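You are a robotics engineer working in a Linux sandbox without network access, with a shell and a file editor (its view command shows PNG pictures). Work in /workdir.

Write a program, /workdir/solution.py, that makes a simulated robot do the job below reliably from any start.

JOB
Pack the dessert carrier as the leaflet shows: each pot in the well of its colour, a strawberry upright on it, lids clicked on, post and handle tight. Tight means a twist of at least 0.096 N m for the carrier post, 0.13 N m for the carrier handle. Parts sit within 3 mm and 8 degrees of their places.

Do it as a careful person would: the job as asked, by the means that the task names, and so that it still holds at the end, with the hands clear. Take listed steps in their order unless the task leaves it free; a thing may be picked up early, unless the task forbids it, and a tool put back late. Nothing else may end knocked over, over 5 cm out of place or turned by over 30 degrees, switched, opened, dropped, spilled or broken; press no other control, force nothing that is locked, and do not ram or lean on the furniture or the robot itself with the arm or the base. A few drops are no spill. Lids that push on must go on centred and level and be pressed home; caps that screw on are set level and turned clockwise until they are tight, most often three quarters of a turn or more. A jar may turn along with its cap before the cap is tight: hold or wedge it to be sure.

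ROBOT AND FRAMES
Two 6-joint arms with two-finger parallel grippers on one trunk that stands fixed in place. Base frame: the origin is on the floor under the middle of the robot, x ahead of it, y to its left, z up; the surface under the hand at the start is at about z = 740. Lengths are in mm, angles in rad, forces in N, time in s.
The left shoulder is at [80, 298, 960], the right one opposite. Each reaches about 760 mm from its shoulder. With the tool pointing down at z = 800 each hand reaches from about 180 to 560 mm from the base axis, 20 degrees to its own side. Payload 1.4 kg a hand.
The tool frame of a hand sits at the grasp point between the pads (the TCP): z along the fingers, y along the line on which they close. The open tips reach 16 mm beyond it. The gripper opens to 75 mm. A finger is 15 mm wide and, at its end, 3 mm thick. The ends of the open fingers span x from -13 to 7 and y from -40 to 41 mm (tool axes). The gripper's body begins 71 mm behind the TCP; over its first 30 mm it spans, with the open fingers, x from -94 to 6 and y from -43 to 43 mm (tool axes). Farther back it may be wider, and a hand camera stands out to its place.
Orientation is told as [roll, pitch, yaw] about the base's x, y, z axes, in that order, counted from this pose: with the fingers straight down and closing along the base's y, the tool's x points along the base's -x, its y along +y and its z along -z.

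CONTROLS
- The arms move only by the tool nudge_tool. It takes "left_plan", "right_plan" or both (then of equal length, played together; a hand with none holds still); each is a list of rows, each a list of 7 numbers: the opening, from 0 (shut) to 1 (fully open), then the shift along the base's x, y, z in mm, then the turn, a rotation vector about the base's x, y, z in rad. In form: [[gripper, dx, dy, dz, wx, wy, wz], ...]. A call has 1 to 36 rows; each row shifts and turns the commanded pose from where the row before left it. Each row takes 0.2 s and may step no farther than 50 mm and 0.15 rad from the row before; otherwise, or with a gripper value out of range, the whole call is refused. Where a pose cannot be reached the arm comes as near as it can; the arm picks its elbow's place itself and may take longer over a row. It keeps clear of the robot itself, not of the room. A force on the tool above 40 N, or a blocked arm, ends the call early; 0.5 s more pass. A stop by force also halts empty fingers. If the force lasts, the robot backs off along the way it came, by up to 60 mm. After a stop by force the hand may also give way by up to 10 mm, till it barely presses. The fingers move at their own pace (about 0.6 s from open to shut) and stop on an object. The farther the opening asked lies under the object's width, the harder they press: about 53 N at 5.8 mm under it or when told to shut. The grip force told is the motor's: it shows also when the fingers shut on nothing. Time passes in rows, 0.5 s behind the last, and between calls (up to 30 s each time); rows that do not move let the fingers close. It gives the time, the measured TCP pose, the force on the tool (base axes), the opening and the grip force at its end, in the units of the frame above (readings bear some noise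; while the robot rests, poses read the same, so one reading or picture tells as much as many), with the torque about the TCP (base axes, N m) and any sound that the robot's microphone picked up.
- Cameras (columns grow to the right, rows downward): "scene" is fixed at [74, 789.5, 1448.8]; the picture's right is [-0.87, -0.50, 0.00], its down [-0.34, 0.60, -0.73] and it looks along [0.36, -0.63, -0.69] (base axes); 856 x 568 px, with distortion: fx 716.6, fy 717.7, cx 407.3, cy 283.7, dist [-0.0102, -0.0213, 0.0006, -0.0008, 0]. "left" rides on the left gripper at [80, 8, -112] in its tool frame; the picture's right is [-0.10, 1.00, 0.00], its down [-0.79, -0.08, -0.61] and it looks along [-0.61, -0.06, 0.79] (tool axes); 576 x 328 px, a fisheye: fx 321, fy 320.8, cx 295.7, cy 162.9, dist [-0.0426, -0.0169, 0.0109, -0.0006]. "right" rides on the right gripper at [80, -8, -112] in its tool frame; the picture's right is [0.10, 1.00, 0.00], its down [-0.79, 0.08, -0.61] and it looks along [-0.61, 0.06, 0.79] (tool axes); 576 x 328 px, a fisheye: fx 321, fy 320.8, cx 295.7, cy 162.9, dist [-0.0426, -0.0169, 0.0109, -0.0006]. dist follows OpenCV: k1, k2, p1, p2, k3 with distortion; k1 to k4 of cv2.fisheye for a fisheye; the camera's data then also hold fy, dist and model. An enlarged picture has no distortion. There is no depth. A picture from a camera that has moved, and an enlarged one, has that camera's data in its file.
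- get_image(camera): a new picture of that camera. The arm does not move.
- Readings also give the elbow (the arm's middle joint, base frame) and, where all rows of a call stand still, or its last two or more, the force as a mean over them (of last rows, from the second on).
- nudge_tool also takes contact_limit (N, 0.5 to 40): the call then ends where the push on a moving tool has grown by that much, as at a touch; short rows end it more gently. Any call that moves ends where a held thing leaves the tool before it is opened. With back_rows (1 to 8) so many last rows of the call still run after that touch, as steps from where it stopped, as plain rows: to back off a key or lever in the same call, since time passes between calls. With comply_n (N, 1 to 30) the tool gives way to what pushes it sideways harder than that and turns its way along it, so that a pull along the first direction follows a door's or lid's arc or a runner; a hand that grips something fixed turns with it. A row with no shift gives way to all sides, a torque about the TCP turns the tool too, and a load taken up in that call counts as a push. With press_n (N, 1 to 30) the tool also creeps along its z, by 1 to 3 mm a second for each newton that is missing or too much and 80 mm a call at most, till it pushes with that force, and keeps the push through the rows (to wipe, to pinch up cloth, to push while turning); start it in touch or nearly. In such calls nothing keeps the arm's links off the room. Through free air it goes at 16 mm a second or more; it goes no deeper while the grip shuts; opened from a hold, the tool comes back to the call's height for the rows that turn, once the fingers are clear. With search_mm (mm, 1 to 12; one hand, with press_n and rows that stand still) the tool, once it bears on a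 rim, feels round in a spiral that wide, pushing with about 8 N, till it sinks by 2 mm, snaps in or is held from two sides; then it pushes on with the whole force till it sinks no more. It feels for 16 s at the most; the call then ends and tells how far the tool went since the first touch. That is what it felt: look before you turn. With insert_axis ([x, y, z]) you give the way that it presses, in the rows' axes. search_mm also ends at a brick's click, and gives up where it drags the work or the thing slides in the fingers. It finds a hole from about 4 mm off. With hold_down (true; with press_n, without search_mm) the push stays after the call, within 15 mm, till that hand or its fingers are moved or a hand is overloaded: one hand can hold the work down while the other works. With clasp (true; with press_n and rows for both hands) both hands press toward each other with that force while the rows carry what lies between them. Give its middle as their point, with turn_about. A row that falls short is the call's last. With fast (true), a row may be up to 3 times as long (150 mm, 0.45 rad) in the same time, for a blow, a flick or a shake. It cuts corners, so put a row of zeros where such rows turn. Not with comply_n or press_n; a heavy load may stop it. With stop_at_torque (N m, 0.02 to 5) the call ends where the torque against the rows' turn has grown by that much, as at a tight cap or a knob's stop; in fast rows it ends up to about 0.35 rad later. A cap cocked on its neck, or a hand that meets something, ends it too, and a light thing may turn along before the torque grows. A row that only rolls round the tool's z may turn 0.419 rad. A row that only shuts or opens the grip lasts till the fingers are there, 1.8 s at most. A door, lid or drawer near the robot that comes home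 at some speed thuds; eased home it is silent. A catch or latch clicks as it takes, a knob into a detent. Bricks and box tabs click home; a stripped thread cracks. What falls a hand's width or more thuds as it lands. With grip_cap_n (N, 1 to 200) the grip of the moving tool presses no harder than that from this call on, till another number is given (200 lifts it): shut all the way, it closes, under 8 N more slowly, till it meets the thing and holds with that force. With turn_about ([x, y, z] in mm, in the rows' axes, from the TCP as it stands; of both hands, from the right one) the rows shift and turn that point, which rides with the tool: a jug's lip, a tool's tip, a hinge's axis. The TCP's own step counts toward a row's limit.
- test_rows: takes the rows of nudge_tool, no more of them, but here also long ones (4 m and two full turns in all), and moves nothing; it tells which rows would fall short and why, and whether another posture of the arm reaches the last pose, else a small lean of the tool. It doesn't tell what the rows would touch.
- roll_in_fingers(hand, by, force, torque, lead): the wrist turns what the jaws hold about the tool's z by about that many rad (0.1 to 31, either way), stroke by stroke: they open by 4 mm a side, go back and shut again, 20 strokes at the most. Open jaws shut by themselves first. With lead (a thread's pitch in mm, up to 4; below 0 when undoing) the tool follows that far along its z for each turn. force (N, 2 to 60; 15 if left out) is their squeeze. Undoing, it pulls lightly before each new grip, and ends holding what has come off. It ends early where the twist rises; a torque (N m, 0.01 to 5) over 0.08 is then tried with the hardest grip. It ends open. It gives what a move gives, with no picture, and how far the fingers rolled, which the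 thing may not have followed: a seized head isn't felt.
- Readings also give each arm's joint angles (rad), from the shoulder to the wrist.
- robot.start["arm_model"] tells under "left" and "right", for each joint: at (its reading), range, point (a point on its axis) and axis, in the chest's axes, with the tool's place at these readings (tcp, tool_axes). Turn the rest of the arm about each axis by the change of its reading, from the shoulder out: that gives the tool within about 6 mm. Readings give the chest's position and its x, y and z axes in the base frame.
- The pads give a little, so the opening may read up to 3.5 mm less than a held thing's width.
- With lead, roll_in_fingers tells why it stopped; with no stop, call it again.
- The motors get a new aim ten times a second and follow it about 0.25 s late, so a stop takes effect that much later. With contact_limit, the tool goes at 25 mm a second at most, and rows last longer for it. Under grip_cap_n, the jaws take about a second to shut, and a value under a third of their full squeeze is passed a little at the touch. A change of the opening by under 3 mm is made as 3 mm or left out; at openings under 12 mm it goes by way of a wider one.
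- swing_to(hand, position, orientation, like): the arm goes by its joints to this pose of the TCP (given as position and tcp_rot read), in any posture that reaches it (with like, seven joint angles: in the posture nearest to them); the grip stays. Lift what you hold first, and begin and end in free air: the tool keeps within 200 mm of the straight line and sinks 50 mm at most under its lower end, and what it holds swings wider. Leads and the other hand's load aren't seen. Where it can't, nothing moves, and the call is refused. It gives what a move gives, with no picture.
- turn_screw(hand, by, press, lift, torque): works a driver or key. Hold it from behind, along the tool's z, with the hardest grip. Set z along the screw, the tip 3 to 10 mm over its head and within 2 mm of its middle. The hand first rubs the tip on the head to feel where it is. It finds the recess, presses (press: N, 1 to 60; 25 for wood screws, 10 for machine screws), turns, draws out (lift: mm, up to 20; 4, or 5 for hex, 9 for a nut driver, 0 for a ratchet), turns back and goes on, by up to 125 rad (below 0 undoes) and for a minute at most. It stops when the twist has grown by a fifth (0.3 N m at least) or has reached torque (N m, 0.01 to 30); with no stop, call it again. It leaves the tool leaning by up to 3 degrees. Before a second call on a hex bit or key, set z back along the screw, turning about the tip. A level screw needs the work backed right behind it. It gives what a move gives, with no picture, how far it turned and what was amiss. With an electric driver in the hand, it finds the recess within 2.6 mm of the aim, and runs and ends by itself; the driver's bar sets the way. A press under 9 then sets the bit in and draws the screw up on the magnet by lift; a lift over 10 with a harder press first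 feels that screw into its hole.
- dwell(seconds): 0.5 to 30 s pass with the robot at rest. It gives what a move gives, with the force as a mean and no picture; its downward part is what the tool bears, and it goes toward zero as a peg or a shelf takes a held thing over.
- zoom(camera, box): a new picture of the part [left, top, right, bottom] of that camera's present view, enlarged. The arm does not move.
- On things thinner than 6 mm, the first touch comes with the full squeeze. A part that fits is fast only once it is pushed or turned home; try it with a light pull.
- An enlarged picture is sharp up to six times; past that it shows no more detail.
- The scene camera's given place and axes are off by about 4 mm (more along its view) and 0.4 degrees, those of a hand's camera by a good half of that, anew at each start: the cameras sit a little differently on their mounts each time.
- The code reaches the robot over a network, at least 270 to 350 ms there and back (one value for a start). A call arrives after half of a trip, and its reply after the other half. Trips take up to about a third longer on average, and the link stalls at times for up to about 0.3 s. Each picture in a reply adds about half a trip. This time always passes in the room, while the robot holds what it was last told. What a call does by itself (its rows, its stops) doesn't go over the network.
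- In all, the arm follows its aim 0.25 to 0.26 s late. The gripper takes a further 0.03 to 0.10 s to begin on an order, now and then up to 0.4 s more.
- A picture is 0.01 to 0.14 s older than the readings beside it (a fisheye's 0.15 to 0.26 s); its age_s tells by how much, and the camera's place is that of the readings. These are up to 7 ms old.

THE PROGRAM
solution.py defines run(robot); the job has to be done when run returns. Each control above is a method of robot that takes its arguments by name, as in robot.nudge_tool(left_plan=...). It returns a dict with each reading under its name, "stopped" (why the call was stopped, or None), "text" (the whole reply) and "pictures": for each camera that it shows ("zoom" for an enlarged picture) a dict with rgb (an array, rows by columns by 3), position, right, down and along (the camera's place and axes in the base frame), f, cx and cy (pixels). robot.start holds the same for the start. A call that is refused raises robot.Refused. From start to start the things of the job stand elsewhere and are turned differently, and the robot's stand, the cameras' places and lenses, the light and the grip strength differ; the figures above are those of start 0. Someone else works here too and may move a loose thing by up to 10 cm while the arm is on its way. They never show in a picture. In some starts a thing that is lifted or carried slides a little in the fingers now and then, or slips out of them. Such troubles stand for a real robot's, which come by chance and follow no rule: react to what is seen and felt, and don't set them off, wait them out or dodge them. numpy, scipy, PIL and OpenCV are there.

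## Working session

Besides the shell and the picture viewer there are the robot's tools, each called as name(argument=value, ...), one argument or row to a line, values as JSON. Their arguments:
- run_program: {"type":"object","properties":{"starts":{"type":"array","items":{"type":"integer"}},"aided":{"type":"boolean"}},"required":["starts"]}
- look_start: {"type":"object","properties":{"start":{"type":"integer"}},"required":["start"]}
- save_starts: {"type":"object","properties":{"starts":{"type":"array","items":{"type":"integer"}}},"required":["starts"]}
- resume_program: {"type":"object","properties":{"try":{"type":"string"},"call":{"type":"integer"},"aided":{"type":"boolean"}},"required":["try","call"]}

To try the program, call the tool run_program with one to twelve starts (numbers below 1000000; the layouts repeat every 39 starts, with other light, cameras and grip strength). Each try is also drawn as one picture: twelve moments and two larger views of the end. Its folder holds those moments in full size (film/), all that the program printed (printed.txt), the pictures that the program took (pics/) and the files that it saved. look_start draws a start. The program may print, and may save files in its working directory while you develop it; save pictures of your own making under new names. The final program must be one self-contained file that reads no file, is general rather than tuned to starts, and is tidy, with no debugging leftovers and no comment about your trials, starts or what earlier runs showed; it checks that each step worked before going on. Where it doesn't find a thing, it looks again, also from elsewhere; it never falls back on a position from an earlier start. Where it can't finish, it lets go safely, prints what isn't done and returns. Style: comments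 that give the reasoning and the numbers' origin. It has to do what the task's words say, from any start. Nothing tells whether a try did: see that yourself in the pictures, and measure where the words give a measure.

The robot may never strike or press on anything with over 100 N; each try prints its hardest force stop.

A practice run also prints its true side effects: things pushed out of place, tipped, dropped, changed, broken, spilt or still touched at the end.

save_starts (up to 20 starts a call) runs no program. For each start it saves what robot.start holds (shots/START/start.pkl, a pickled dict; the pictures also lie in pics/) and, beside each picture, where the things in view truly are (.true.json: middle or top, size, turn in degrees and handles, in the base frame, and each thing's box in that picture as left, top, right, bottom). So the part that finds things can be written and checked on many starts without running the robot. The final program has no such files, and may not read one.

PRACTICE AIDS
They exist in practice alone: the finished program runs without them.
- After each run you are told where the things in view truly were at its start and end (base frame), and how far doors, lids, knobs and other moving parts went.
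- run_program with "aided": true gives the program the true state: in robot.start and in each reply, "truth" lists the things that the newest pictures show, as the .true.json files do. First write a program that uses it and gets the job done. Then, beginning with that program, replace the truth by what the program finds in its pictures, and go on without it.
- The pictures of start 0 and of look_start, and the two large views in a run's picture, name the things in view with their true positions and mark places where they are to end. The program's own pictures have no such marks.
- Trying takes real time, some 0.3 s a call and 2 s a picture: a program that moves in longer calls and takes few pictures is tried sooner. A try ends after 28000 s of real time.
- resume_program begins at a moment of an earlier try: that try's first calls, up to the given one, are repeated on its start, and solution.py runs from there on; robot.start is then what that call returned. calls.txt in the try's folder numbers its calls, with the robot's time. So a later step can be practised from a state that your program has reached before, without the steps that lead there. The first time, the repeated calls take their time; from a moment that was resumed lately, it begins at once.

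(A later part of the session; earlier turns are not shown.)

```bash
cd /workdir && sed -n 1,300p src/f_hands.py
```

```text
# ------------------------------------------------------------------ handling

LEANS = np.array([-0.33, -0.18, 0.0, 0.13, 0.26, 0.4, 0.55, 0.7, 0.8, 0.89, 0.96, 1.08])
LEAN_COSTS = 8 * (LEANS - 0.26) ** 2  # a slight lean gives the best view and the most room behind the fingers
YAWS = np.linspace(0, 2 * np.pi, 36, endpoint=False)


class Grip(NamedTuple):
    """How a kind of thing is held, in mm and N."""
    low: float      # the finger tips' height over its underside
    depth: float    # the tool's z at which its axis crosses the pads
    width: float
    opening: float  # of the fingers on their way to it
    force: float
    yaws: tuple = tuple(YAWS)
    aside: float = 0.0  # from its axis to the pads, away from the camera


GRIPS = {BASE: Grip(18.5, 10, 8, 30, 200), POST: Grip(70, 3, 18, 44, 40), PACK: Grip(51, 4, 54, 75, 30),
         **dict.fromkeys(POTS.values(), Grip(32, 4, 54, 75, 20)), BERRY: Grip(4, 10, 27, 39, 4),
         LID: Grip(14, 8, 49.6, 70, 4), DISC: Grip(6, 9, 32, 56, 40),
         HANDLE: Grip(27, 7, 20, 42, 40, (0, np.pi)), LAID_HANDLE: Grip(3, 8, 17.5, 38, 40, (0, np.pi), 26)}
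# Where to try next when a part does not go into its hole: each try covers about 1.3 mm round itself.
PECKS = [np.zeros(3)] + [radius * heading((k + radius / 4) * np.pi / 3) for radius in (2.0, 3.8) for k in range(6)]
HAND_LENGTH = WRIST + TCP_FROM_WRIST[2]
LOOK_BACK = 70.0  # from this far back along the fingers the camera sees all of a thing and what is round it
# Lookouts (azimuth, reach, lean, turn) that cover an arm's half of the table, and others for a second look.
# The first shows the slab's corner, and the last what lies close to the slab.
LOOKOUTS = [(0.0, 190, 0, 1.3), (0.75, 200), (0.4, 330, 0.22), (-0.15, 340, 0.22), (-0.05, 190), (-0.75, 250), (-0.3, 210, 0, -1.1)]
OTHER_LOOKOUTS = [(0.3, 200, 0, -1.5), (1.2, 260), (0.9, 380, 0.2, -1.0), (0.1, 400, 0.2, 1.0),
                  (-0.2, 400, 0.2, -1.0), (-0.7, 400, 0.25), (-0.9, 330, 0.1, 1.2)]
BLOCKED = 100.0  # a cost that rules a pose out
TOUCH = 2.0  # N; enough to overcome the joints' uneven friction, and far under the 7 N that dents fruit


def grasp(grip, yaw, lean):
    """The tool's pose in the frame of an upright thing."""
    axes = hand_axes(yaw, lean)
    tips = finger(0, 1)[0] @ axes.T
    return pose(-axes @ [2.0, 0, grip.depth] * [1, 1, 0] + UP * (grip.low - tips[:, 2].min()) + grip.aside * heading(yaw), axes)


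def grasps(grip, yaws):
    return np.array([[grasp(grip, yaw, lean) for yaw in yaws] for lean in LEANS])


def backed(tool, distance):
    return tool @ pose((0, 0, -distance))


def raised(tools, height):
    return pose(UP * height) @ tools


def load_points(kind, hold):
    return apply(hold, np.vstack([body.points[::4] for body in kind.solids]))


class Hands(World):
    """Planning, and moving things from place to place."""

    def rate(self, arm, tools, opening, columns, way):
        """The cost of working at each of some poses; way(tools) lists the poses on the way there."""
        path = np.stack([tools, *way(tools)], -3)
        q = arm.solve(path)
        room = arm.room(q).min(-1)
        cost, fine = np.full(room.shape, BLOCKED), room > 0
        if fine.any():
            clear = self.clearance(arm, q[fine], hand_points(opening), columns).min(-1)
            cost[fine] = (np.where(clear > 2.5, (np.maximum(16 - clear, 0) / 7) ** 2, BLOCKED)
                          + (np.maximum(0.3 - room[fine], 0) / 0.25) ** 2 + 0.15 * q[fine][:, 0, ROLL] ** 2
                          + (np.maximum(0.9 - q[fine][:, 0, ELBOW], 0) / 0.1) ** 2)  # a stretched arm is hard to steer
        return cost

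    def hovering(self, arm, tools):
        """Where to look from before a grasp: further back, leaning no more than 0.55, the camera in front of the slab."""
        excess = np.maximum(np.arcsin(-tools[..., 2, 0]) - 0.55, 0)
        hover = backed(tools, LOOK_BACK + HAND_LENGTH)
        hover[..., :3, :3] = hover[..., :3, :3] @ turns(1, excess)
        hover = backed(hover, -HAND_LENGTH)
        hover[..., 2, 3] += HAND_LENGTH * excess
        hover[..., 0, 3] += np.maximum(SLAB_FRONT + 11 - (hover @ arm.mount)[..., 0, 3], 0)
        return hover

    def stacked(self, frame):
        """What is packed in the same well as a place: it lies between the fingers, and is no obstacle."""
        return [thing for thing in self.packed if norm(thing.seat[:2, 3]) > 20 > norm((thing.frame - frame)[:2, 3])]

    def rate_pick(self, arm, thing, tools):
        hover = self.hovering(arm, tools)
        costs = self.rate(arm, tools, GRIPS[thing.kind].opening, self.columns([thing, *self.stacked(thing.frame)]),
                          lambda t: [backed(t, 24), backed(t, 50), hover, raised(t, 35)])
        cameras = hover @ arm.mount
        _, down, along = np.einsum("...ji,...j->i...", cameras[..., :3, :3], thing.middle() - cameras[..., :3, 3])
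        return costs + 0.02 * abs(hover - backed(tools, LOOK_BACK))[..., 0, 3] + BLOCKED * (down / along < -0.42)

    def rate_put(self, arm, kind, target, tools, entry):
        return self.rate(arm, tools, GRIPS[kind].width + 9, self.columns(self.stacked(target)),
                         lambda t: [backed(t, 25), backed(t, 50), raised(t, entry / 2), raised(t, entry + 14)])

    @staticmethod
    def bulk(arm):
        """Points on the hand and on what it holds."""
        points = hand_points(max(arm.opening, arm.width))
        return np.vstack([points, load_points(arm.held.kind, arm.held.hold)]) if arm.held else points

    def roomy(self, arm, tool, clear):
        q = arm.solve(tool)
        return arm.room(q) > 0 and self.clearance(arm, q, self.bulk(arm), self.columns([arm.held])) > clear

    def travel(self, arm, goal, speed=46.0):
        """Go to a pose, rising on the way as far as it takes to stay clear of everything."""
        start, points, columns, best = arm.tool(), self.bulk(arm), self.columns([arm.held]), None
        # On a long way it keeps above all the loose parts, whether the map has them or not.
        drop = -min((points @ end[2, :3]).min() for end in (start, goal))
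        least = (TABLE + PACK.height + 20 + drop) * (norm(gap(goal, start)[:2]) > 60)
        for height in np.unique(np.maximum((0, 830, 865, 900, 940, 980, 1020), least)):
            up, over = arm.above(start, height), arm.above(goal, height)
            legs = [arm.line(start, up), arm.sweep(arm.solve(up), arm.solve(over)), arm.line(over, goal)]
            clear = self.clearance(arm, np.vstack(legs), points, columns)
            gone = np.r_[0, np.cumsum(norm(np.diff(arm.tool(np.vstack(legs))[:, :3, 3], axis=0)))]
            # Close quarters at either end can't be helped; away from the ends the hand needs 26 mm.
            short = (np.minimum(26, np.minimum(clear[0] + 0.12 * gone, clear[-1] + 0.12 * (gone[-1] - gone))) - clear).max()
            if best is None or short < best[0] - 1:
                best = short, legs
            if short < 3:
                break
        say("travel", arm.name, height, round(best[0], 1), goal[:3, 3])  # DEV
        arm.parked = False
        if not arm.glide(*best[1], speed=speed):
            raise Trouble(f"the {arm.name} arm did not get to its goal")

    def lookout(self, arm, azimuth, reach, lean=0.0, turn=0.0):
        """A pose high over the table; azimuth and turn count outward from straight ahead."""
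        return pose(arm.root * [1, 1, 0] + reach * heading(-arm.side * azimuth) + 1020 * UP,
                    hand_axes(-arm.side * (azimuth + turn), lean))

    def park(self, *arms):
        for arm in arms:
            if not arm.parked:
                self.travel(arm, self.lookout(arm, 0.5, 220))
                arm.parked = True

    def use(self, arm):
        self.park(*(other for other in self.arms if other is not arm))

    # -- finding things

    def scan(self, arm, places):
        self.use(arm)
        views = []
        for place in places:
            self.travel(arm, self.lookout(arm, *place))
            views.append(arm.look())
        return views

    def survey(self):
        """Look the table over, calibrate cameras and arms on the base, and map the things."""
        for arm in self.arms:
            arm.opening = OPEN
        views = []
        for arm in self.arms:
            views += self.scan(arm, LOOKOUTS)
            arm.calibrate_mount(views[-len(LOOKOUTS):][2:5])
        self.calibrate_on(views)
        for arm in self.arms:
            if not self.base:
                views += self.scan(arm, OTHER_LOOKOUTS)
                self.calibrate_on(views[-len(OTHER_LOOKOUTS):])
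        if not self.base:
            raise Trouble("the carrier base is not to be seen")
        for arm in self.arms:
            self.use(arm)
            for turn, height, lean in ((-1.1, 1050, 0.3), (0, 1020, 0.25), (1.1, 1050, 0.3), (0, 1080, 0.0)):
                goal = self.eyeing(arm, self.base.frame[:3, 3], turn, height, lean)
                if goal is not None:
                    self.travel(arm, goal)
                    views.append(arm.look())
                    self.calibrate_on(views[-1:])
        for view in views[0], views[len(LOOKOUTS)]:
            self.sight_slab(view)
        self.base.frame = calibrate(self.arms, self.base.frame)
        for view in views:
            view.frame = view.arm.tool(view.q) @ view.arm.mount
            self.note_bare(view)
        for view in views:
            keep("survey", view)  # DEV
            self.observe(view)
        self.map_scenery()
        say("world", [(t.kind.name[:4], *map(int, t.frame[:3, 3]), t.trust) for t in self.sighted], self.base.frame[:2, 3])  # DEV

    @staticmethod
    def sight_slab(view):
        """The base alone leaves the map up to 2 cm adrift; the slab's corners, whose places are known, anchor it."""
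        view.frame = view.arm.tool(view.q) @ view.arm.mount
        corner = pose((SLAB_FRONT, -view.arm.side * SLAB_END, 830))
        fit = Fit(lambda x: [(view, inv(view.frame) @ nudged(corner, x) @ inv(corner), [SLAB], [])],
                  [20, 20, 10, 0.02, 0.02, 0.03], (24, 12, 6, 3, 2))
        say("slab", round(fit.support, 2), fit.count, fit.x * DEG)  # DEV
        if fit.count > 50:
            note_sighting(view, nudged(corner, fit.x), fit.cover, corner)

    def eyeing(self, arm, point, turn, height, lean):
        """A pose with the camera at a height and a point in clear view; None if there is none within reach."""
        azimuth = np.arctan2(*(point - arm.root)[1::-1])
        for more in np.arange(0, 0.8, 0.1):
            axes = hand_axes(azimuth + turn * (1 - more), lean + more)
            ray = axes @ [-0.35, 0, 1]  # passes between the picture's edge and the finger tips
            tool = pose(point + ray * (height - point[2]) / ray[2] - axes @ arm.mount[:3, 3], axes)
            if self.roomy(arm, tool, 25) and tool[2, 3] > 880:
                return tool
        return None

    def calibrate_on(self, views):
        """Find the base in some views, by its colours or where it is thought to be, and refit the arms to it."""
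        for view in views:
            guesses = [frame for _, frame in BASE.spot(view, 0.4)] + ([self.base.frame] if self.base else [])
            fits = [locate(view, BASE, guess, (20, 20, 0.15, 0.15), (12, 8, 5, 3, 2)) for guess in guesses]
            fit = max((fit for fit in fits if fit.support > 0.5 and fit.count > 100), key=lambda fit: fit.score, default=None)
            say("cal", view.arm.name, fit and (round(fit.support, 2), fit.count, fit.x * DEG))  # DEV
            if fit:
                self.base = self.base or Thing(BASE, upright(*fit.frame[:2, 3], yaw=yaw_of(fit.frame)), 0)
                frame = aligned(fit.frame, self.base.frame, BASE.period)
                note_sighting(view, frame, fit.cover)
                self.note_wells(view, frame)
        if self.base:
            self.base.frame = calibrate(self.arms, self.base.frame)

    def search(self, *kinds):
        """The things of some kinds on the table; if none is known, look round, and then from elsewhere."""
        for places in (LOOKOUTS, OTHER_LOOKOUTS):
            for arm in sorted(self.arms, key=lambda one: one.parked):
                for place in places:
                    if not self.loose(*kinds):
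                        self.observe(*self.scan(arm, [place]))
        if not self.loose(*kinds):
            raise Trouble(f"no {kinds[0].name} is to be seen")
        return self.loose(*kinds)

    def fit_base(self, view, unsure=None):
        """Fit the base, with all that is surely packed on it, to a view."""
        parts, to_camera, guess = [], inv(view.frame), self.base.frame
        for thing in [self.base] + [thing for thing in self.packed if thing is not unsure and thing.kind is not BERRY]:
            # Whatever stands on the base and overlaps it in the picture is in front of it.
            point = thing.middle() if thing is not self.base else 2 * guess[:3, 3] - view.frame[:3, 3]
            screens = self.screens(view, point, 1.5 * thing.kind.radius, [thing, self.base])
            parts.append((inv(guess) @ thing.frame, thing.kind.bodies, placed(screens, inv(thing.frame)) + thing.kind.own_screens))
        fit = Fit(lambda x: [(view, to_camera @ nudged(guess, x) @ seat, *rest) for seat, *rest in parts],
                  [4, 4, 3, 0.008, 0.008, 0.03])
        fit.frame, fit.good = nudged(guess, fit.x), fit.support > 0.4 and fit.count >= 30
        say("base", round(fit.support, 2), fit.count, fit.x * DEG, np.sqrt(np.diag(fit.cover)) * DEG)  # DEV
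        keep("base", view, fit.frame, [(t.kind.name, t.seat) for t in self.packed], view.arm.held and (view.arm.held.kind.name, view.arm.held.hold), fit.seen)  # DEV
        return fit

    def sight_base(self, view, unsure=None):
        """The base's pose as this very view has it, so that the arm's errors cancel in what is aimed at it."""
        fit = self.fit_base(view, unsure)
        if not fit.good:
            raise Trouble("the carrier base is not where it was")
        self.base.latest = fit.frame
        self.move_base(upright(*fit.frame[:2, 3], yaw=yaw_of(fit.frame)))
        self.note_wells(view, fit.frame)
        return fit.frame

    def resurvey(self):
        """Look the table over anew; the base too may have been moved."""
        views = [view for arm in self.arms for view in self.scan(arm, LOOKOUTS)]
        before, fits = self.base.frame, []
        for view in views:
            for frame in [before] + [frame for _, frame in BASE.spot(view, 0.3)[:1]]:
                self.move_base(aligned(frame, before, BASE.period))
                fits.append(self.fit_base(view))
        best = max(fits, key=lambda fit: fit.good * fit.count * fit.support)
        self.move_base(upright(*best.frame[:2, 3], yaw=yaw_of(best.frame)) if best.good else before)
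        for view in views:
            self.observe(view)

    @staticmethod
    def sight_held(view):
        """Measure how the thing sits in the hand: the pads centre it, but it may slide down or tip between them.

        Gives how far, in mm, its underside has moved from where it was thought to be.
        """
        thing, to_camera, fits = view.arm.held, inv(view.arm.mount), []
        down = -view.arm.tool(view.q)[2, :3] * [1, 0, 1]
        for slide, tip, bodies in itertools.product((0, 4, 8, 13), (0, -0.14, 0.14), thing.kind.looks):
            guess = nudged(pose(), np.r_[slide * down, 0, tip, 0]) @ thing.hold
            fit = Fit(lambda x: [(view, to_camera @ nudged(pose(), x) @ guess, bodies, thing.kind.own_screens)],
                      [2, 0.6, 2, 0.01, 0.04, 0.01])
            fit.frame, fit.score = nudged(pose(), fit.x) @ guess, fit.score - 5 * bool(slide or tip)
            fits.append(fit)
        fit, before = best_fit(fits), thing.hold
        say("held", thing.kind.name, round(fit.support, 2), fit.count, gap(fit.frame, before) * DEG, fits.index(fit) // len(thing.kind.looks))  # DEV
        keep("held " + thing.kind.name, view, fit.frame, fit.seen, before)  # DEV
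        if fit.support > 0.4:
            thing.hold = fit.frame
        return norm(gap(thing.hold, before)[:3])

    # -- taking and putting
```

```bash
cd /workdir && sed -n 301,529p src/f_hands.py; cat src/h_run.py
```

```text
    def take(self, arm, thing, shape):
        """Take hold of a thing at the tool pose `shape` in its frame; False if it is not where it was thought."""
        self.use(arm)
        arm.opening, planned = GRIPS[thing.kind].opening, thing.frame
        self.travel(arm, self.hovering(arm, planned @ shape))
        view = arm.look()
        keep("hover " + thing.kind.name, view, thing.frame)  # DEV
        if thing in self.sighted:
            self.observe(view)
            if thing.view is not view:
                fit = self.sight(view, thing, (6, 1.5, 0.005, 0.1))
                say("unspotted", round(fit.support, 2), fit.count)  # DEV
                if not proven(thing.kind, fit):
                    self.forget(thing)
                    return False
                thing.latest = fit.frame
            thing.frame = thing.latest
        else:
            self.sight_base(view, thing)
        say("hover", thing.kind.name, gap(thing.frame, planned) * DEG)  # DEV
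        way = arm.solve(np.array([backed(thing.frame @ shape, back) for back in (0, 24, 50)]))
        if (norm(gap(thing.frame, planned)[:2]) > 12 or norm(gap(thing.frame, planned)[3:]) > 0.25
                or self.clearance(arm, way, self.bulk(arm), self.columns([thing, *self.stacked(thing.frame)])).min() < 0):
            return False
        if not self.reach_for(arm, thing, shape, (3, 0.6 if thing in self.packed and thing.kind is BERRY else 2, 0.005, 0.03)):
            self.move(arm, self.hovering(arm, thing.frame @ shape), 20)
            return False
        if thing in self.sighted:
            self.note_lifted(thing)
            self.forget(thing)
        return True

    def reach_for(self, arm, thing, shape, spread, screens=()):
        """Close in on a thing, look again from just in front of it, and shut the fingers."""
        self.move(arm, backed(thing.frame @ shape, 24), 20)
        view, grip = arm.look(), GRIPS[thing.kind]
        fit = self.sight(view, thing, spread, screens)
        keep("near " + thing.kind.name, view, fit.frame, fit.seen)  # DEV
        say("near", round(fit.support, 2), fit.count, fit.x * DEG)  # DEV
        eye, rim = view.frame[:3, 3], apply(thing.frame, lathe([(thing.kind.radius, 0)]))
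        hidden = eye[0] < SLAB_FRONT and SLAB.covers(eye, rim).any()
        if fit.support > 0.35 and not hidden:
            thing.frame = fit.frame
        elif not hidden and (eye - thing.middle())[2] > 0.35 * norm(eye - thing.middle()):  # a grazing view proves nothing
            return False
        if grip.opening - grip.width < 18:
            arm.settle(backed(thing.frame @ shape, 18), within=1.5, tilt=0.03, height=4)
        self.move(arm, thing.frame @ shape, 12)
        miss = arm.settle(thing.frame @ shape, within=1.5, tilt=0.03, height=1.2)
        say("miss", miss * DEG) if norm(miss[:3]) > 3 else 0  # DEV
        if norm(miss[:3]) > 0.2 * thing.kind.height:
            return False
        if arm.q[ELBOW] > 0.8:  # a stretched arm would spring back
            arm.rest()
        arm.grip(0, grip.force)
        thing.hold = inv(arm.tool()) @ thing.frame
        off = apply(thing.hold, UP * (grip.low + 5))[1]
        say("grip", thing.kind.name, arm.width, arm.squeeze, round(off, 1), miss * DEG)  # DEV
        if not -7 < arm.width - grip.width < 4:
            arm.grip(grip.opening)
            return False
        thing.hold[1, 3] -= off  # the pads have centred it
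        arm.held = thing
        return True

    def move(self, arm, goal, speed):
        if not arm.glide(arm.line(arm.tool(), goal), speed=speed):
            raise Trouble(f"the {arm.name} arm did not get to its goal")

    def lift(self, arm, height=35):
        self.move(arm, raised(arm.tool(), height), 12)
        self.check_hold(arm)

    @staticmethod
    def check_hold(arm):
        if arm.width < GRIPS[arm.held.kind].width - 7:
            raise Trouble(f"the {arm.held.kind.name} slipped out")

    @staticmethod
    def put_poses(thing, target, yaws=YAWS):
        return np.array([target @ upright(0, 0, 0, yaw) @ inv(thing.hold) for yaw in yaws])

    @staticmethod
    def height_over(arm, target):
        return (arm.tool() @ arm.held.hold)[2, 3] - target[2, 3]

    def lower(self, arm, target, entry=0.0, within=2.0):
        """Set the held thing down at a pose; `entry` mm above it, it has to find a hole to within so many mm."""
        thing, place = arm.held, target[:3, 3]
        for tried, offset in enumerate(PECKS):
            if not tried or self.sight_held(arm.look()) > 2:
                self.move(arm, raised(target @ inv(thing.hold), entry + 6), 14)
            point = thing.hold[:3, 3]
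            arm.aim(point, place + offset + UP * entry, within)
            if not arm.dip(point, place[2] + max(entry - 6, -0.5), TOUCH):
                raise Trouble(f"the {thing.kind.name} met something on its way down")
            say("dip", offset[:2], gap(arm.tool() @ arm.held.hold, target) * DEG, arm.force)  # DEV
            # Hanging on the rim it reads up to 2.5 mm lower than it is, as the fingers and the links give.
            if not entry or self.height_over(arm, target) < entry - 3.8:
                break
            arm.dip(point, place[2] + entry + 6)
        else:
            raise Trouble(f"the {thing.kind.name} does not go into its place")
        if entry > 6:
            heights = np.linspace(self.height_over(arm, target), -0.5, int(entry / 6) + 3)[1:]
            path = np.array([arm.sunk(point, place + UP * height) for height in heights])
            if not arm.follow(path, False, arm.push(path[-1], TOUCH, point)):
                raise Trouble(f"the {thing.kind.name} met something on its way down")
            say("lower", gap(arm.tool() @ arm.held.hold, target) * DEG, arm.force)  # DEV
        self.check_hold(arm)

    def let_go(self, arm, back=50):
        thing, arm.held = arm.held, None
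        thing.frame = arm.tool() @ thing.hold
        arm.rest()
        arm.grip(min(arm.width + (8 if thing.kind is BERRY else 12), OPEN))
        self.move(arm, backed(arm.tool(), back), 16)
        return thing

    def free_places(self, radius, avoid=()):
        """Grid points where the table is bare and nothing stands within a radius."""
        free = cv2.distanceTransform(self.table_top().astype(np.uint8), cv2.DIST_L2, 5) * GRID_STEP > radius + 6
        for one in self.columns() + list(avoid):
            free &= beside(GRID, one) > radius + 24
        return GRID[free]

    def free_place(self, arm, towards, avoid):
        """The best pose on the table for the held thing: easy for this arm to put it in, and for another to take it from."""
        thing = arm.held
        places = self.free_places(thing.kind.radius, avoid)
        own, other = (norm(places - one.root[:2]) for one in (arm, towards))
        costs = (abs(other - 380) + 2 * np.maximum(own - 480, 0) + 0.2 * norm(places - arm.tool()[:2, 3])) / 100
        shapes, best = grasps(GRIPS[thing.kind], GRIPS[thing.kind].yaws[::1 + 2 * (not thing.kind.period)]), (BLOCKED, None)
        for tried in range(60):
            if not len(places) or best[0] < costs.min() + 1.5 + 0.2 * tried:
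                break
            target = upright(*places[costs.argmin()])
            rates = self.rate_put(arm, thing.kind, target, self.put_poses(thing, target), 10)
            for k in np.argsort(rates)[:9 if thing.kind.period else 1]:
                frame = target @ upright(0, 0, 0, YAWS[k])
                if costs.min() + rates[k] < best[0]:
                    again = (self.rate_pick(towards, thing, frame @ shapes) + LEAN_COSTS[:, None] / 4).min()
                    best = min(best, (costs.min() + rates[k] + again, frame), key=lambda one: one[0])
            far = norm(places - target[:2, 3]) > 35
            places, costs = places[far], costs[far]
        say("place", thing.kind.name, round(best[0], 1), tried, best[1] is not None and best[1][:2, 3])  # DEV
        if best[1] is None:
            raise Trouble(f"there is no room to put the {thing.kind.name} down")
        return best[1]

    def put_down(self, arm, towards=None, avoid=()):
        """Set the held thing on a free part of the table, within easy reach of an arm."""
        self.use(arm)
        thing, frame = arm.held, self.free_place(arm, towards or arm, avoid)
        self.travel(arm, raised(frame @ inv(thing.hold), 22))
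        self.check_hold(arm)
        self.sight_held(arm.look())
        self.lower(arm, frame)
        self.let_go(arm)
        thing.frame, thing.trust, thing.doubt = upright(*thing.frame[:2, 3], yaw=yaw_of(thing.frame)), 2.5, 3
        self.sighted.append(thing)

    def empty_hands(self, but=None):
        """Put down what the hands hold, except a thing of one kind; gives the arm that holds that."""
        for arm in self.arms:
            if arm.held and arm.held.kind is not but:
                self.put_down(arm)
        return next((arm for arm in self.arms if arm.held), None)

    def choose(self, costs, shapes, thing):
        """The arm and the grasp that cost least; costs go by arm, lean and yaw."""
        k, lean, yaw = np.unravel_index(costs.argmin(), costs.shape)
        say("plan", thing.kind.name, thing.frame[:3, 3], round(costs.min(), 1), k, LEANS[lean], yaw)  # DEV
        if costs.min() >= BLOCKED:
            raise Trouble(f"the {thing.kind.name} is out of reach")
        return self.arms[k], shapes[lean, yaw]

    def fetch(self, kind, uses=0.0, chosen=None):
        """Pick up a thing of a kind, or the chosen one; uses[arm, lean] is the cost of the work that it is wanted for.

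        What can't be picked up in a way that does for the work is first put down in a better place.
        """
        self.empty_hands()
        shapes = grasps(GRIPS[kind], GRIPS[kind].yaws)
        if kind is BERRY and chosen in self.packed:  # the open fingers have to stay above the pot's rim
            shapes = raised(shapes, 5.5)
        direct = (uses + np.tile(LEAN_COSTS, (2, 1)))[..., None]
        staged = np.full(direct.shape, direct.min() + 4) + LEAN_COSTS[:, None] / 8
        for _ in range(8):
            things = [one for one in self.sighted + self.packed if one is chosen] if chosen else self.search(kind)
            if not things:
                break
            picks = np.array([[self.rate_pick(arm, one, one.frame @ shapes) for arm in self.arms] for one in things])
            best = (picks + np.minimum(direct, staged)).min((1, 2, 3)).argmin()
            thing, pick = things[best], picks[best]
            if pick.min() >= BLOCKED and not chosen:
                self.make_room(thing)
                continue
            at_once = (pick + direct).min() <= (pick + staged).min()
            arm, shape = self.choose(pick + (direct if at_once else staged), shapes, thing)
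            if self.take(arm, thing, shape):
                self.packed = [one for one in self.packed if one is not thing]
                self.lift(arm)
                if at_once:
                    return arm
                self.put_down(arm, self.arms[direct.min((1, 2)).argmin()])
        raise Trouble(f"the {kind.name} could not be picked up")

    def light_things(self):
        return self.loose(PACK, *POTS.values(), BERRY, LID)

    def make_room(self, thing):
        """Set the nearest neighbour of a thing aside; if there is none, the sighting itself is likely false."""
        if thing.kind is LAID_HANDLE:  # or move the handle, by the end of its bar that is no good for passing it on
            shapes = grasps(GRIPS[LAID_HANDLE]._replace(aside=-29), (0, np.pi))
            costs = np.array([self.rate_pick(arm, thing, thing.frame @ shapes) for arm in self.arms])
            costs[:, LEANS < 0.4] = BLOCKED  # the fingers' backs would touch the stem
            if costs.min() < BLOCKED:
                arm, shape = self.choose(costs + LEAN_COSTS[:, None], shapes, thing)
                if self.take(arm, thing, shape):
                    self.lift(arm)
                    self.put_down(arm)
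                return
        apart = {one: norm((one.frame - thing.frame)[:2, 3]) for one in self.light_things() if one.kind is not thing.kind}
        other = min(apart, key=apart.get, default=None)
        if other is None or apart[other] > 150:
            self.forget(thing)
        else:
            self.put_down(self.fetch(other.kind, chosen=other), avoid=[column(Body(lathe([(130, 0)], thing.frame[:3, 3])))])

    def steps(self):
        """The leaflet's steps in their order, each with what it is to bring about."""
        def in_well(kind, colour):
            return lambda: self.put_in(kind, self.well(colour))

        return [("find the parts", self.survey),
                ("bring the base within reach", self.draw_base_near),
                ("put the post on", lambda: self.put_in(POST)),
                ("tighten the post", lambda: self.tighten(POST)),
                ("put the cool pack over the post", lambda: self.put_in(PACK)),
                *((f"put the {colour} pot in its well", in_well(POTS[colour], colour)) for colour in FLAVOURS),
                *((f"put a strawberry on the {colour} pot", in_well(BERRY, colour)) for colour in FLAVOURS),
                *((f"click a lid onto the {colour} pot", in_well(LID, colour)) for colour in FLAVOURS),
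                ("put the keeper disc on", lambda: self.put_in(DISC)),
                ("put the handle on", self.put_handle_on),
                ("tighten the handle", lambda: self.tighten(HANDLE)),
                ("draw the hands back", lambda: self.park(*self.arms))]

    def withdraw(self, keep_hold):
        """Get the hands clear after a step has failed; a part in hand is kept, or set down on the table."""
        for arm in self.arms:
            if arm.held and arm.width < GRIPS[arm.held.kind].width - 7:
                arm.held = None
            if arm.held and arm.held in (self.base, *self.packed):
                self.let_go(arm)
            if arm.tool()[2, 3] < 950:
                self.move(arm, arm.above(arm.tool(), 960), 14)
        for arm in self.arms:
            if arm.held and (not keep_hold or arm.held.kind in (DISC, LAID_HANDLE)):  # the disc would hide the base
                self.put_down(arm)

    def attempt(self, step):
        """Do a step; gives the last trouble if it fails.

        A part in hand gets a second try at once; all other tries begin with a fresh look at everything.
        """
        trouble = None
        for tried in range(TRIES):
            try:
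                if tried:
                    self.withdraw(keep_hold=tried % 2)
                if tried > any(arm.held for arm in self.arms) and self.base:
                    self.resurvey()
                step()
                return None
            except (Trouble, self.robot.Refused) as error:
                trouble = error
                say("TROUBLE", error)  # DEV
                print("T", len(LOG.L), error)  # DEV
        return trouble


TRIES = 5


def run(robot):
    packer = Packer(robot)
    steps = packer.steps()
    steps = dev_steps(packer, steps)  # DEV
    for index, (_, step) in enumerate(steps):
        trouble = packer.attempt(step)
        checkpoint(packer, _)  # DEV
        if trouble:
            try:
                packer.withdraw(keep_hold=False)
                packer.park(*packer.arms)
            except (Trouble, robot.Refused) as error:
                print(f"The hands could not be drawn back: {error}.")
            print(f"Stopped because {trouble}. Not done: {'; '.join(name for name, _ in steps[index:])}.")
            return
    print("The carrier is packed.")
```

```bash
cd /workdir && cat src/g_job.py
```

```text
# ------------------------------------------------------------------- the job

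class Fitting(NamedTuple):
    """How a part goes on, in mm: its seat's height in the base's frame, and heights above that seat."""
    seat: float
    clear: float   # to pass over what it goes onto
    entry: float   # where it meets the rim of its hole
    within: float  # how exactly it has to be aimed there
    slack: float = 3.0  # how far from its seat it may be seen afterwards


FITTINGS = {POST: Fitting(PLATE_TOP, 12, 12, 0.7), PACK: Fitting(PLATE_TOP, 121, POST_SHOULDER, 1.0),
            **dict.fromkeys(POTS.values(), Fitting(PLATE_TOP, 12.3, 9.4, 1.5)),
            BERRY: Fitting(PLATE_TOP + FLUFF_TOP, 8.5, 0, 0.9, 2.2), LID: Fitting(PLATE_TOP + 51, 31, 9, 0.8),
            DISC: Fitting(106.3, 29, 29, 0.7, 7), HANDLE: Fitting(124.3, 12, 12, 0.7)}
# N m: half as much again as the job asks, since the joints' friction blurs the reading.
TWIST = {POST: 0.17, HANDLE: 0.2}
# rad a row. A stop comes a row late: on the smooth post the pads slip, but the handle has to be turned slowly.
TURN_STEP = {POST: 0.088, HANDLE: 0.035}
LEAST_TURN = 6 * np.pi  # both threads run for four turns: what sticks much sooner is cocked, not tight
BASE_WEIGHT = 7.5  # N


def strokes(costs):
    """From the costs of the poses at YAWS: the cost and the angle of the best clockwise stroke from each."""
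    worst = np.maximum.accumulate([np.roll(costs, k, axis=-1) for k in range(19)])[1:]
    scores = np.moveaxis(worst, 0, -1) + 0.3 * np.arange(17, -1, -1)
    return scores.min(-1), YAWS[scores.argmin(-1) + 1]


class Packer(Hands):
    """The steps of the leaflet."""

    def sweeping(self, shift):
        """The ground that the base sweeps on a shift."""
        centre, *plan = column(self.base.solids()[0])
        return [(centre + share * shift, *plan) for share in np.linspace(0, 1, 8)]

    def base_site(self):
        """The shift that brings the base within easy reach of both arms, and the things that lie in its way."""
        plate, light = column(self.base.solids()[0]), self.light_things()
        taken = ~self.table_top() & (norm(GRID - plate[0]) < 420) & (beside(GRID, plate) > 14)
        for thing in light:
            taken &= norm(GRID - thing.frame[:2, 3]) > thing.kind.radius + 16
        points = np.vstack([[thing.frame[:2, 3] for thing in light] or np.zeros((0, 2)), GRID[taken]])
        needed = np.r_[[thing.kind.radius + 12 for thing in light], np.full(taken.sum(), 6)]
        needed = np.minimum(needed, beside(points, plate) - 2)  # what is close already may stay so
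        best = np.inf, None
        for shift in sorted(around(240)[::3, ::3].reshape(-1, 2), key=norm):
            reach = np.array([norm(plate[0] + shift - arm.root[:2]) for arm in self.arms])
            # Beyond 470 mm an arm can't give the handle half a turn; each thing moved is some risk.
            cost = ((np.maximum(reach - 450, 0) / 60) ** 2).sum() + 20 * (reach.min() > 470) + 1.5 * shift.any() + norm(shift) / 200
            if cost < best[0]:
                met = np.min([beside(points, one) for one in self.sweeping(shift)], 0) < needed
                if not met[len(light):].any() and cost + 1.5 * met.sum() < best[0]:
                    best = cost + 1.5 * met.sum(), (shift, list(itertools.compress(light, met)))
        say("site", round(best[0], 1), plate[0], best[1][0], [t.kind.name for t in best[1][1]])  # DEV
        return best[1]

    def draw_base_near(self):
        """If the base stands too far off, clear its way and carry it by its stud, just off the table."""
        self.empty_hands()
        shapes = grasps(GRIPS[BASE], YAWS)
        for _ in range(4):
            shift, in_way = self.base_site()
            if not shift.any():
                return
            goal = shifted(self.base.frame, [*shift, 0])
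            for thing in in_way:
                self.put_down(self.fetch(thing.kind, chosen=thing), avoid=self.sweeping(shift))
            costs = np.array([self.rate_pick(arm, self.base, self.base.frame @ shapes)
                              + self.rate(arm, goal @ shapes, OPEN / 2, self.columns([self.base]), lambda t: [backed(t, 60)])
                              for arm in self.arms])
            arm, shape = self.choose(costs + LEAN_COSTS[:, None], shapes, self.base)
            if self.take(arm, self.base, shape):
                self.note_lifted(self.base)
                start, end = arm.tool(), shifted(arm.tool(), [*shift, 0])
                stations = [start, raised(start, 10), raised(end, 10), end]
                path = np.vstack([arm.q, arm.q, *(arm.line(*leg) for leg in itertools.pairwise(stations))])
                path = np.vstack([path, path[-1], path[-1]])
                borne = np.minimum(np.arange(len(path)), np.arange(len(path))[::-1]).clip(0, 3) / 3
                bear = [arm.push(q, -BASE_WEIGHT * share, self.base.hold[:3, 3]) for q, share in zip(path, borne)]
                done = arm.follow(path, False, bear)
                say("carried", done, gap(arm.tool(), end) * DEG, arm.force, arm.width)  # DEV
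                self.let_go(arm, 70)
                self.move_base(upright(*self.base.frame[:2, 3], yaw=yaw_of(self.base.frame)))
                self.sight_base(arm.look())
                if norm(gap(self.base.frame, goal)[:2]) < 15:
                    return
        raise Trouble("the carrier base could not be brought within reach")

    def rate_seat(self, arm, kind, seat, tools):
        """The cost of putting a part on its seat from each of some poses, and of its first turn if it has a thread."""
        costs = self.rate_put(arm, kind, self.base.frame @ seat, tools, FITTINGS[kind].clear)
        return strokes(costs)[0] if kind in TWIST else costs

    def uses(self, kind, seat):
        tools = self.base.frame @ seat @ grasps(GRIPS[kind], YAWS)
        blind = (kind is PACK) * (LEANS > 0.6)  # from over the post, a camera that leans more looks past the base
        slant = (kind is BERRY) * 4 * LEANS.clip(0)  # no hole guides a berry, and the steeper the view the truer the aim
        return np.array([self.rate_seat(arm, kind, seat, tools).min(1) + BLOCKED * blind + slant for arm in self.arms])

    def best_turn(self, arm, kind, seat, tools):
        """Which of the poses at YAWS is best for putting a part on its seat."""
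        # Most of the base is in view when the camera looks inward over the well.
        costs = self.rate_seat(arm, kind, seat, tools) - 0.01 * (tools[:, :3, 0] @ self.base.frame[:3, :3] @ (seat[:3, 3] * [1, 1, 0]))
        say("put", round(costs.min(), 1), costs.argmin())  # DEV
        if costs.min() > BLOCKED - 1:
            raise Trouble(f"the place of the {kind.name} is out of reach")
        return costs.argmin()

    def sight_under(self, view, thing):
        """The base's pose for the work with a part; the disc hides it, so there the sighting before has to do."""
        return self.base.latest if thing.kind is DISC else self.sight_base(view, thing)

    def present(self, arm, seat):
        """Bring the held part over its seat and measure both; gives the pose to put it in."""
        thing, target = arm.held, self.base.frame @ seat
        tools = self.put_poses(thing, target)
        k = self.best_turn(arm, thing.kind, seat, tools)
        hover = raised(tools[k], FITTINGS[thing.kind].clear + 16)
        self.travel(arm, hover if thing.kind is DISC else self.overlooking(arm, hover, target))
        self.check_hold(arm)
        view = arm.look()
        self.sight_held(view)
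        target = self.sight_under(view, thing) @ seat @ upright(0, 0, 0, YAWS[k])
        hover = raised(target @ inv(thing.hold), FITTINGS[thing.kind].clear + 14)
        if norm(gap(hover, arm.tool())[:2]) > 4:
            self.move(arm, hover, 25)
        return target

    def rehearse(self, kind, seat, uses):
        """Sight the base with an empty hand from where the part will be put on; that arm alone is then fit for it."""
        part = self.search(kind)[0]
        picks = [self.rate_pick(arm, part, part.frame @ grasps(GRIPS[kind], YAWS)).min(1).clip(0, 4) for arm in self.arms]
        k, lean = np.unravel_index((uses + picks + LEAN_COSTS).argmin(), uses.shape)
        arm, tools = self.arms[k], self.base.frame @ seat @ grasps(GRIPS[kind], YAWS)[lean]
        self.use(arm)
        arm.opening = OPEN
        hover = raised(tools[self.best_turn(arm, kind, seat, tools)], FITTINGS[kind].clear + 16)
        self.travel(arm, self.overlooking(arm, hover, self.base.frame))
        self.sight_base(arm.look())
        uses[1 - k] = BLOCKED

    def overlooking(self, arm, tool, target):
        """The pose drawn back toward its camera's side until the camera sees the base under the target."""
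        foot, back = np.r_[target[:2, 3], TABLE + PLATE_TOP], tool[:3, 0] * [1, 1, 0]
        for _ in range(10):
            _, down, along = apply(inv(tool @ arm.mount), foot)
            further = shifted(tool, 10 * back / norm(back))
            if down / along > -0.33 or not self.roomy(arm, further, 12):
                break
            tool = further
        return tool

    def release(self, arm, seat):
        """Let go of a part at its seat, and see that it has come to rest there."""
        thing = self.let_go(arm, 60)
        thing.seat = seat @ upright(0, 0, 0, yaw_of(thing.frame) - yaw_of(self.base.frame))
        thing.frame = self.base.frame @ thing.seat
        self.packed.append(thing)
        if thing.kind in TWIST:
            return
        view = arm.look()
        base = self.sight_under(view, thing)
        thing.frame = base @ thing.seat
        fit = self.sight(view, thing, (3, 0.4 if thing.kind is BERRY else 2, 0.01, 0))  # a berry can't hang on a rim
        if fit.support < 0.55:
            fit = best_fit([fit, self.sight(view, thing, (8, 5, 0.1, 0), reaches=(24, 12, 6, 3, 2))])
        miss = gap(inv(base) @ fit.frame, thing.seat)
        say("CHECK", thing.kind.name, round(fit.support, 2), fit.count, miss * DEG)  # DEV
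        keep("check " + thing.kind.name, view, fit.frame, fit.seen)  # DEV
        if fit.support < 0.35:
            self.packed.remove(thing)
            raise Trouble(f"the {thing.kind.name} has not stayed in its place")
        if norm(miss[:2]) > FITTINGS[thing.kind].slack or miss[2] > 4.5 or norm(miss[3:5]) > 0.1:
            thing.seat = nudged(thing.seat, miss)
            self.move_base(self.base.frame)
            raise Trouble(f"the {thing.kind.name} is not well in its place")

    def put_in(self, kind, at=(0, 0)):
        """Put a part on its seat: the one in hand or askew there from a try before, or else one from the table."""
        fitting = FITTINGS[kind]
        seat = pose((*at[:2], fitting.seat))
        arm = self.empty_hands(but=kind)
        if arm is None:
            askew = next((one for one in self.packed if one.kind is kind and norm((one.seat - seat)[:2, 3]) < 30), None)
            uses = self.uses(kind, seat)
            if kind is DISC and not askew:
                self.rehearse(kind, seat, uses)
            arm = self.fetch(kind, uses, askew)
        target = self.present(arm, seat)
        arm.snapped = False
        self.lower(arm, target, fitting.entry, fitting.within)
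        if kind is BERRY:
            self.centre_by_touch(arm, target)
        elif kind is LID:
            self.click(arm, target)
        elif kind in TWIST:
            self.start_thread(arm, target)
        elif self.height_over(arm, target) > 3:
            raise Trouble(f"the {kind.name} does not go all the way down")
        self.release(arm, seat)

    def centre_by_touch(self, arm, target):
        """A picture tells poorly how far along the line of sight a berry is; the height at which it touches down does."""
        for _ in range(2):
            # Pressed lightly on the fluff it reads 0.8 mm low, and the arm's give hides a quarter of any error.
            error = (self.height_over(arm, target) + 0.8) / 0.75
            if abs(error) < 1.5:
                return
            ray = arm.held.hold[:3, 3] - arm.mount[:3, 3]
            arm.held.hold = shifted(arm.held.hold, -ray * np.clip(error, -4, 4) / (arm.tool()[2, :3] @ ray))
            self.lower(arm, target, within=FITTINGS[BERRY].within)

    def click(self, arm, target):
        """Press a lid home, which takes about 12 N. On its pot it no longer bends, so it can be gripped firmly."""
        point = arm.held.hold[:3, 3]
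        arm.grip(0, 25)
        for force in (6, 9, 12, 15, 18, 22):
            if not arm.snapped and self.height_over(arm, target) > -6:
                q = arm.dipped(point, apply(arm.tool(), point)[2] - 1)
                arm.follow([q, q], False, arm.push(q, force, point))
                say("press", force, gap(arm.tool() @ arm.held.hold, target) * DEG, arm.force, arm.width, arm.snapped)  # DEV
        if not arm.snapped:
            raise Trouble("the lid does not click on")

    def turn(self, arm, target, push):
        """Turn the held part clockwise as far as the arm goes; gives the angle at which it came tight, if it did."""
        thing = arm.held
        now = arm.tool() @ thing.hold
        target = pose((*target[:2, 3], now[2, 3] - 0.3), target[:3, :3]) @ upright(0, 0, 0, yaw_of(now) - yaw_of(target))
        angle = strokes(self.rate(arm, self.put_poses(thing, target), GRIPS[thing.kind].width + 9, self.columns([thing]),
                                  lambda t: [backed(t, 25), backed(t, 60)]))[1][0]
        path = arm.solve(self.put_poses(thing, target, -np.linspace(0, angle, int(angle / TURN_STEP[thing.kind]) + 2)[1:]))
        done = arm.follow(path, False, [arm.push(q, push, thing.hold[:3, 3]) for q in path], stop_at_torque=TWIST[thing.kind])
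        say("turn", round(np.degrees(angle)), done, gap(arm.tool() @ thing.hold, target) * DEG, arm.force, arm.torque, arm.width, arm.reply[arm.name + "_torque"], (arm.command - arm.q) * 1e3)  # DEV
        turned = abs(gap(arm.tool() @ thing.hold, target)[5])
        thing.turned += turned
        return np.inf if done else turned

    def start_thread(self, arm, target):
        arm.held.turned = 0.0
        self.turn(arm, target, 4)
        before = self.height_over(arm, target)
        point = arm.held.hold[:3, 3]
        arm.follow([arm.dipped(point, target[2, 3] + before + 7)] * 2, False)
        say("pull", round(before, 1), round(self.height_over(arm, target), 1), arm.force)  # DEV
        if self.height_over(arm, target) > before + 4.5:
            raise Trouble(f"the {arm.held.kind.name} has not caught its thread")

    def tighten(self, kind):
        """Turn a part on, stroke by stroke, until it has come tight and a fresh stroke finds it so at once."""
        self.empty_hands()
        thing = next(one for one in self.packed if one.kind is kind)
        shapes, angles = grasps(GRIPS[kind], YAWS), [np.inf]
        for _ in range(24):
            costs = np.array([strokes(self.rate_pick(arm, thing, thing.frame @ shapes))[0] for arm in self.arms])
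            arm, shape = self.choose(costs + LEAN_COSTS[:, None] + BLOCKED * ~np.isin(YAWS, GRIPS[kind].yaws), shapes, thing)
            if self.take(arm, thing, shape):
                angles.append(self.turn(arm, thing.frame, 3))
                self.let_go(arm, 40)
                thing.seat = pose(thing.seat[:3, 3]) @ upright(0, 0, 0, yaw_of(thing.frame) - yaw_of(self.base.frame))
                self.move_base(self.base.frame)
                if angles[-2] < np.inf and angles[-1] < 0.45 and thing.turned > LEAST_TURN:
                    return
        raise Trouble(f"the {kind.name} does not come tight")

    def stand_handle(self):
        """The handle lies on its side. One hand holds it up by its bar's end, and the other takes it from the top."""
        giver = self.fetch(LAID_HANDLE)
        taker = self.arms[giver is self.arms[0]]
        self.sight_held(giver.look())
        hold = giver.held.hold @ HANDLE_LYING
        # The taker's fingers widen away from its camera, so the camera goes to the giver's end of the bar.
        shape = grasp(GRIPS[HANDLE], np.pi * (inv(hold)[0, 3] > 0), 0.0)
        meeting = self.meeting({giver: inv(hold), taker: shape})
        self.travel(giver, meeting @ inv(hold))
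        self.check_hold(giver)
        handle = Thing(HANDLE, giver.tool() @ hold, 0)
        taker.opening = GRIPS[HANDLE].opening
        self.travel(taker, backed(handle.frame @ shape, 140))
        self.move(taker, backed(handle.frame @ shape, LOOK_BACK), 25)
        fingers = placed(hand_screens(giver.width), giver.tool())
        view = taker.look()
        fit = locate(view, HANDLE, handle.frame, (4, 4, 0.02, 0.02), (14, 8, 4, 2), fingers)
        say("offer", round(fit.support, 2), fit.count, fit.x * DEG)  # DEV
        keep("offer", view, fit.frame, fit.seen)  # DEV
        handle.frame = fit.frame
        if not self.reach_for(taker, handle, shape, (2, 2, 0.01, 0.02), fingers):
            raise Trouble("the handle could not be passed from hand to hand")
        self.kinds = KINDS + [HANDLE]
        self.let_go(giver, 110)
        self.park(giver)
        uses = self.uses(HANDLE, pose(UP * FITTINGS[HANDLE].seat))
        say("uses", uses)  # DEV
        if uses[self.arms.index(taker), LEANS == 0] > uses.min() + 2:
            self.put_down(taker, self.arms[uses.min(1).argmin()])

    def put_handle_on(self):
        if self.wanted(HANDLE) and self.search(HANDLE, LAID_HANDLE)[0].kind is LAID_HANDLE:
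            self.stand_handle()
        self.put_in(HANDLE)

    def meeting(self, shapes):
        """A pose in the air that both arms can hold, each from its own side."""
        axes = np.array([rot(yaw * UP) @ rot([roll, 0, 0]) @ rot([0, pitch, 0]) for yaw in YAWS[::2]
                         for roll in np.arange(-1.2, 1.3, 0.3) for pitch in (-0.5, -0.25, 0, 0.25, 0.5)])
        frames = np.array([pose((x, y, z), one) for x in (300, 360, 420) for y in (-80, 0, 80) for z in (950, 1000) for one in axes])
        room, apart = np.inf, 0
        for arm, shape in shapes.items():
            for back in (0, 140):
                room = np.minimum(room, arm.room(arm.solve(backed(frames @ shape, back))))
            apart = apart - arm.side * (frames @ shape @ pose(-TCP_FROM_WRIST))[:, 1, 3]
        score = 2.5 * np.minimum(room, 0.3) + np.minimum(apart - 200, 0) / 300 + 0.1 * frames[:, 2, 2]
        for k in np.argsort(-score)[:200]:
            if room[k] > 0 and all(self.roomy(arm, frames[k] @ shape, 29) for arm, shape in shapes.items()):
                say("meeting", frames[k], room[k], apart[k])  # DEV
                return frames[k]
        raise Trouble("the hands can't meet")
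```

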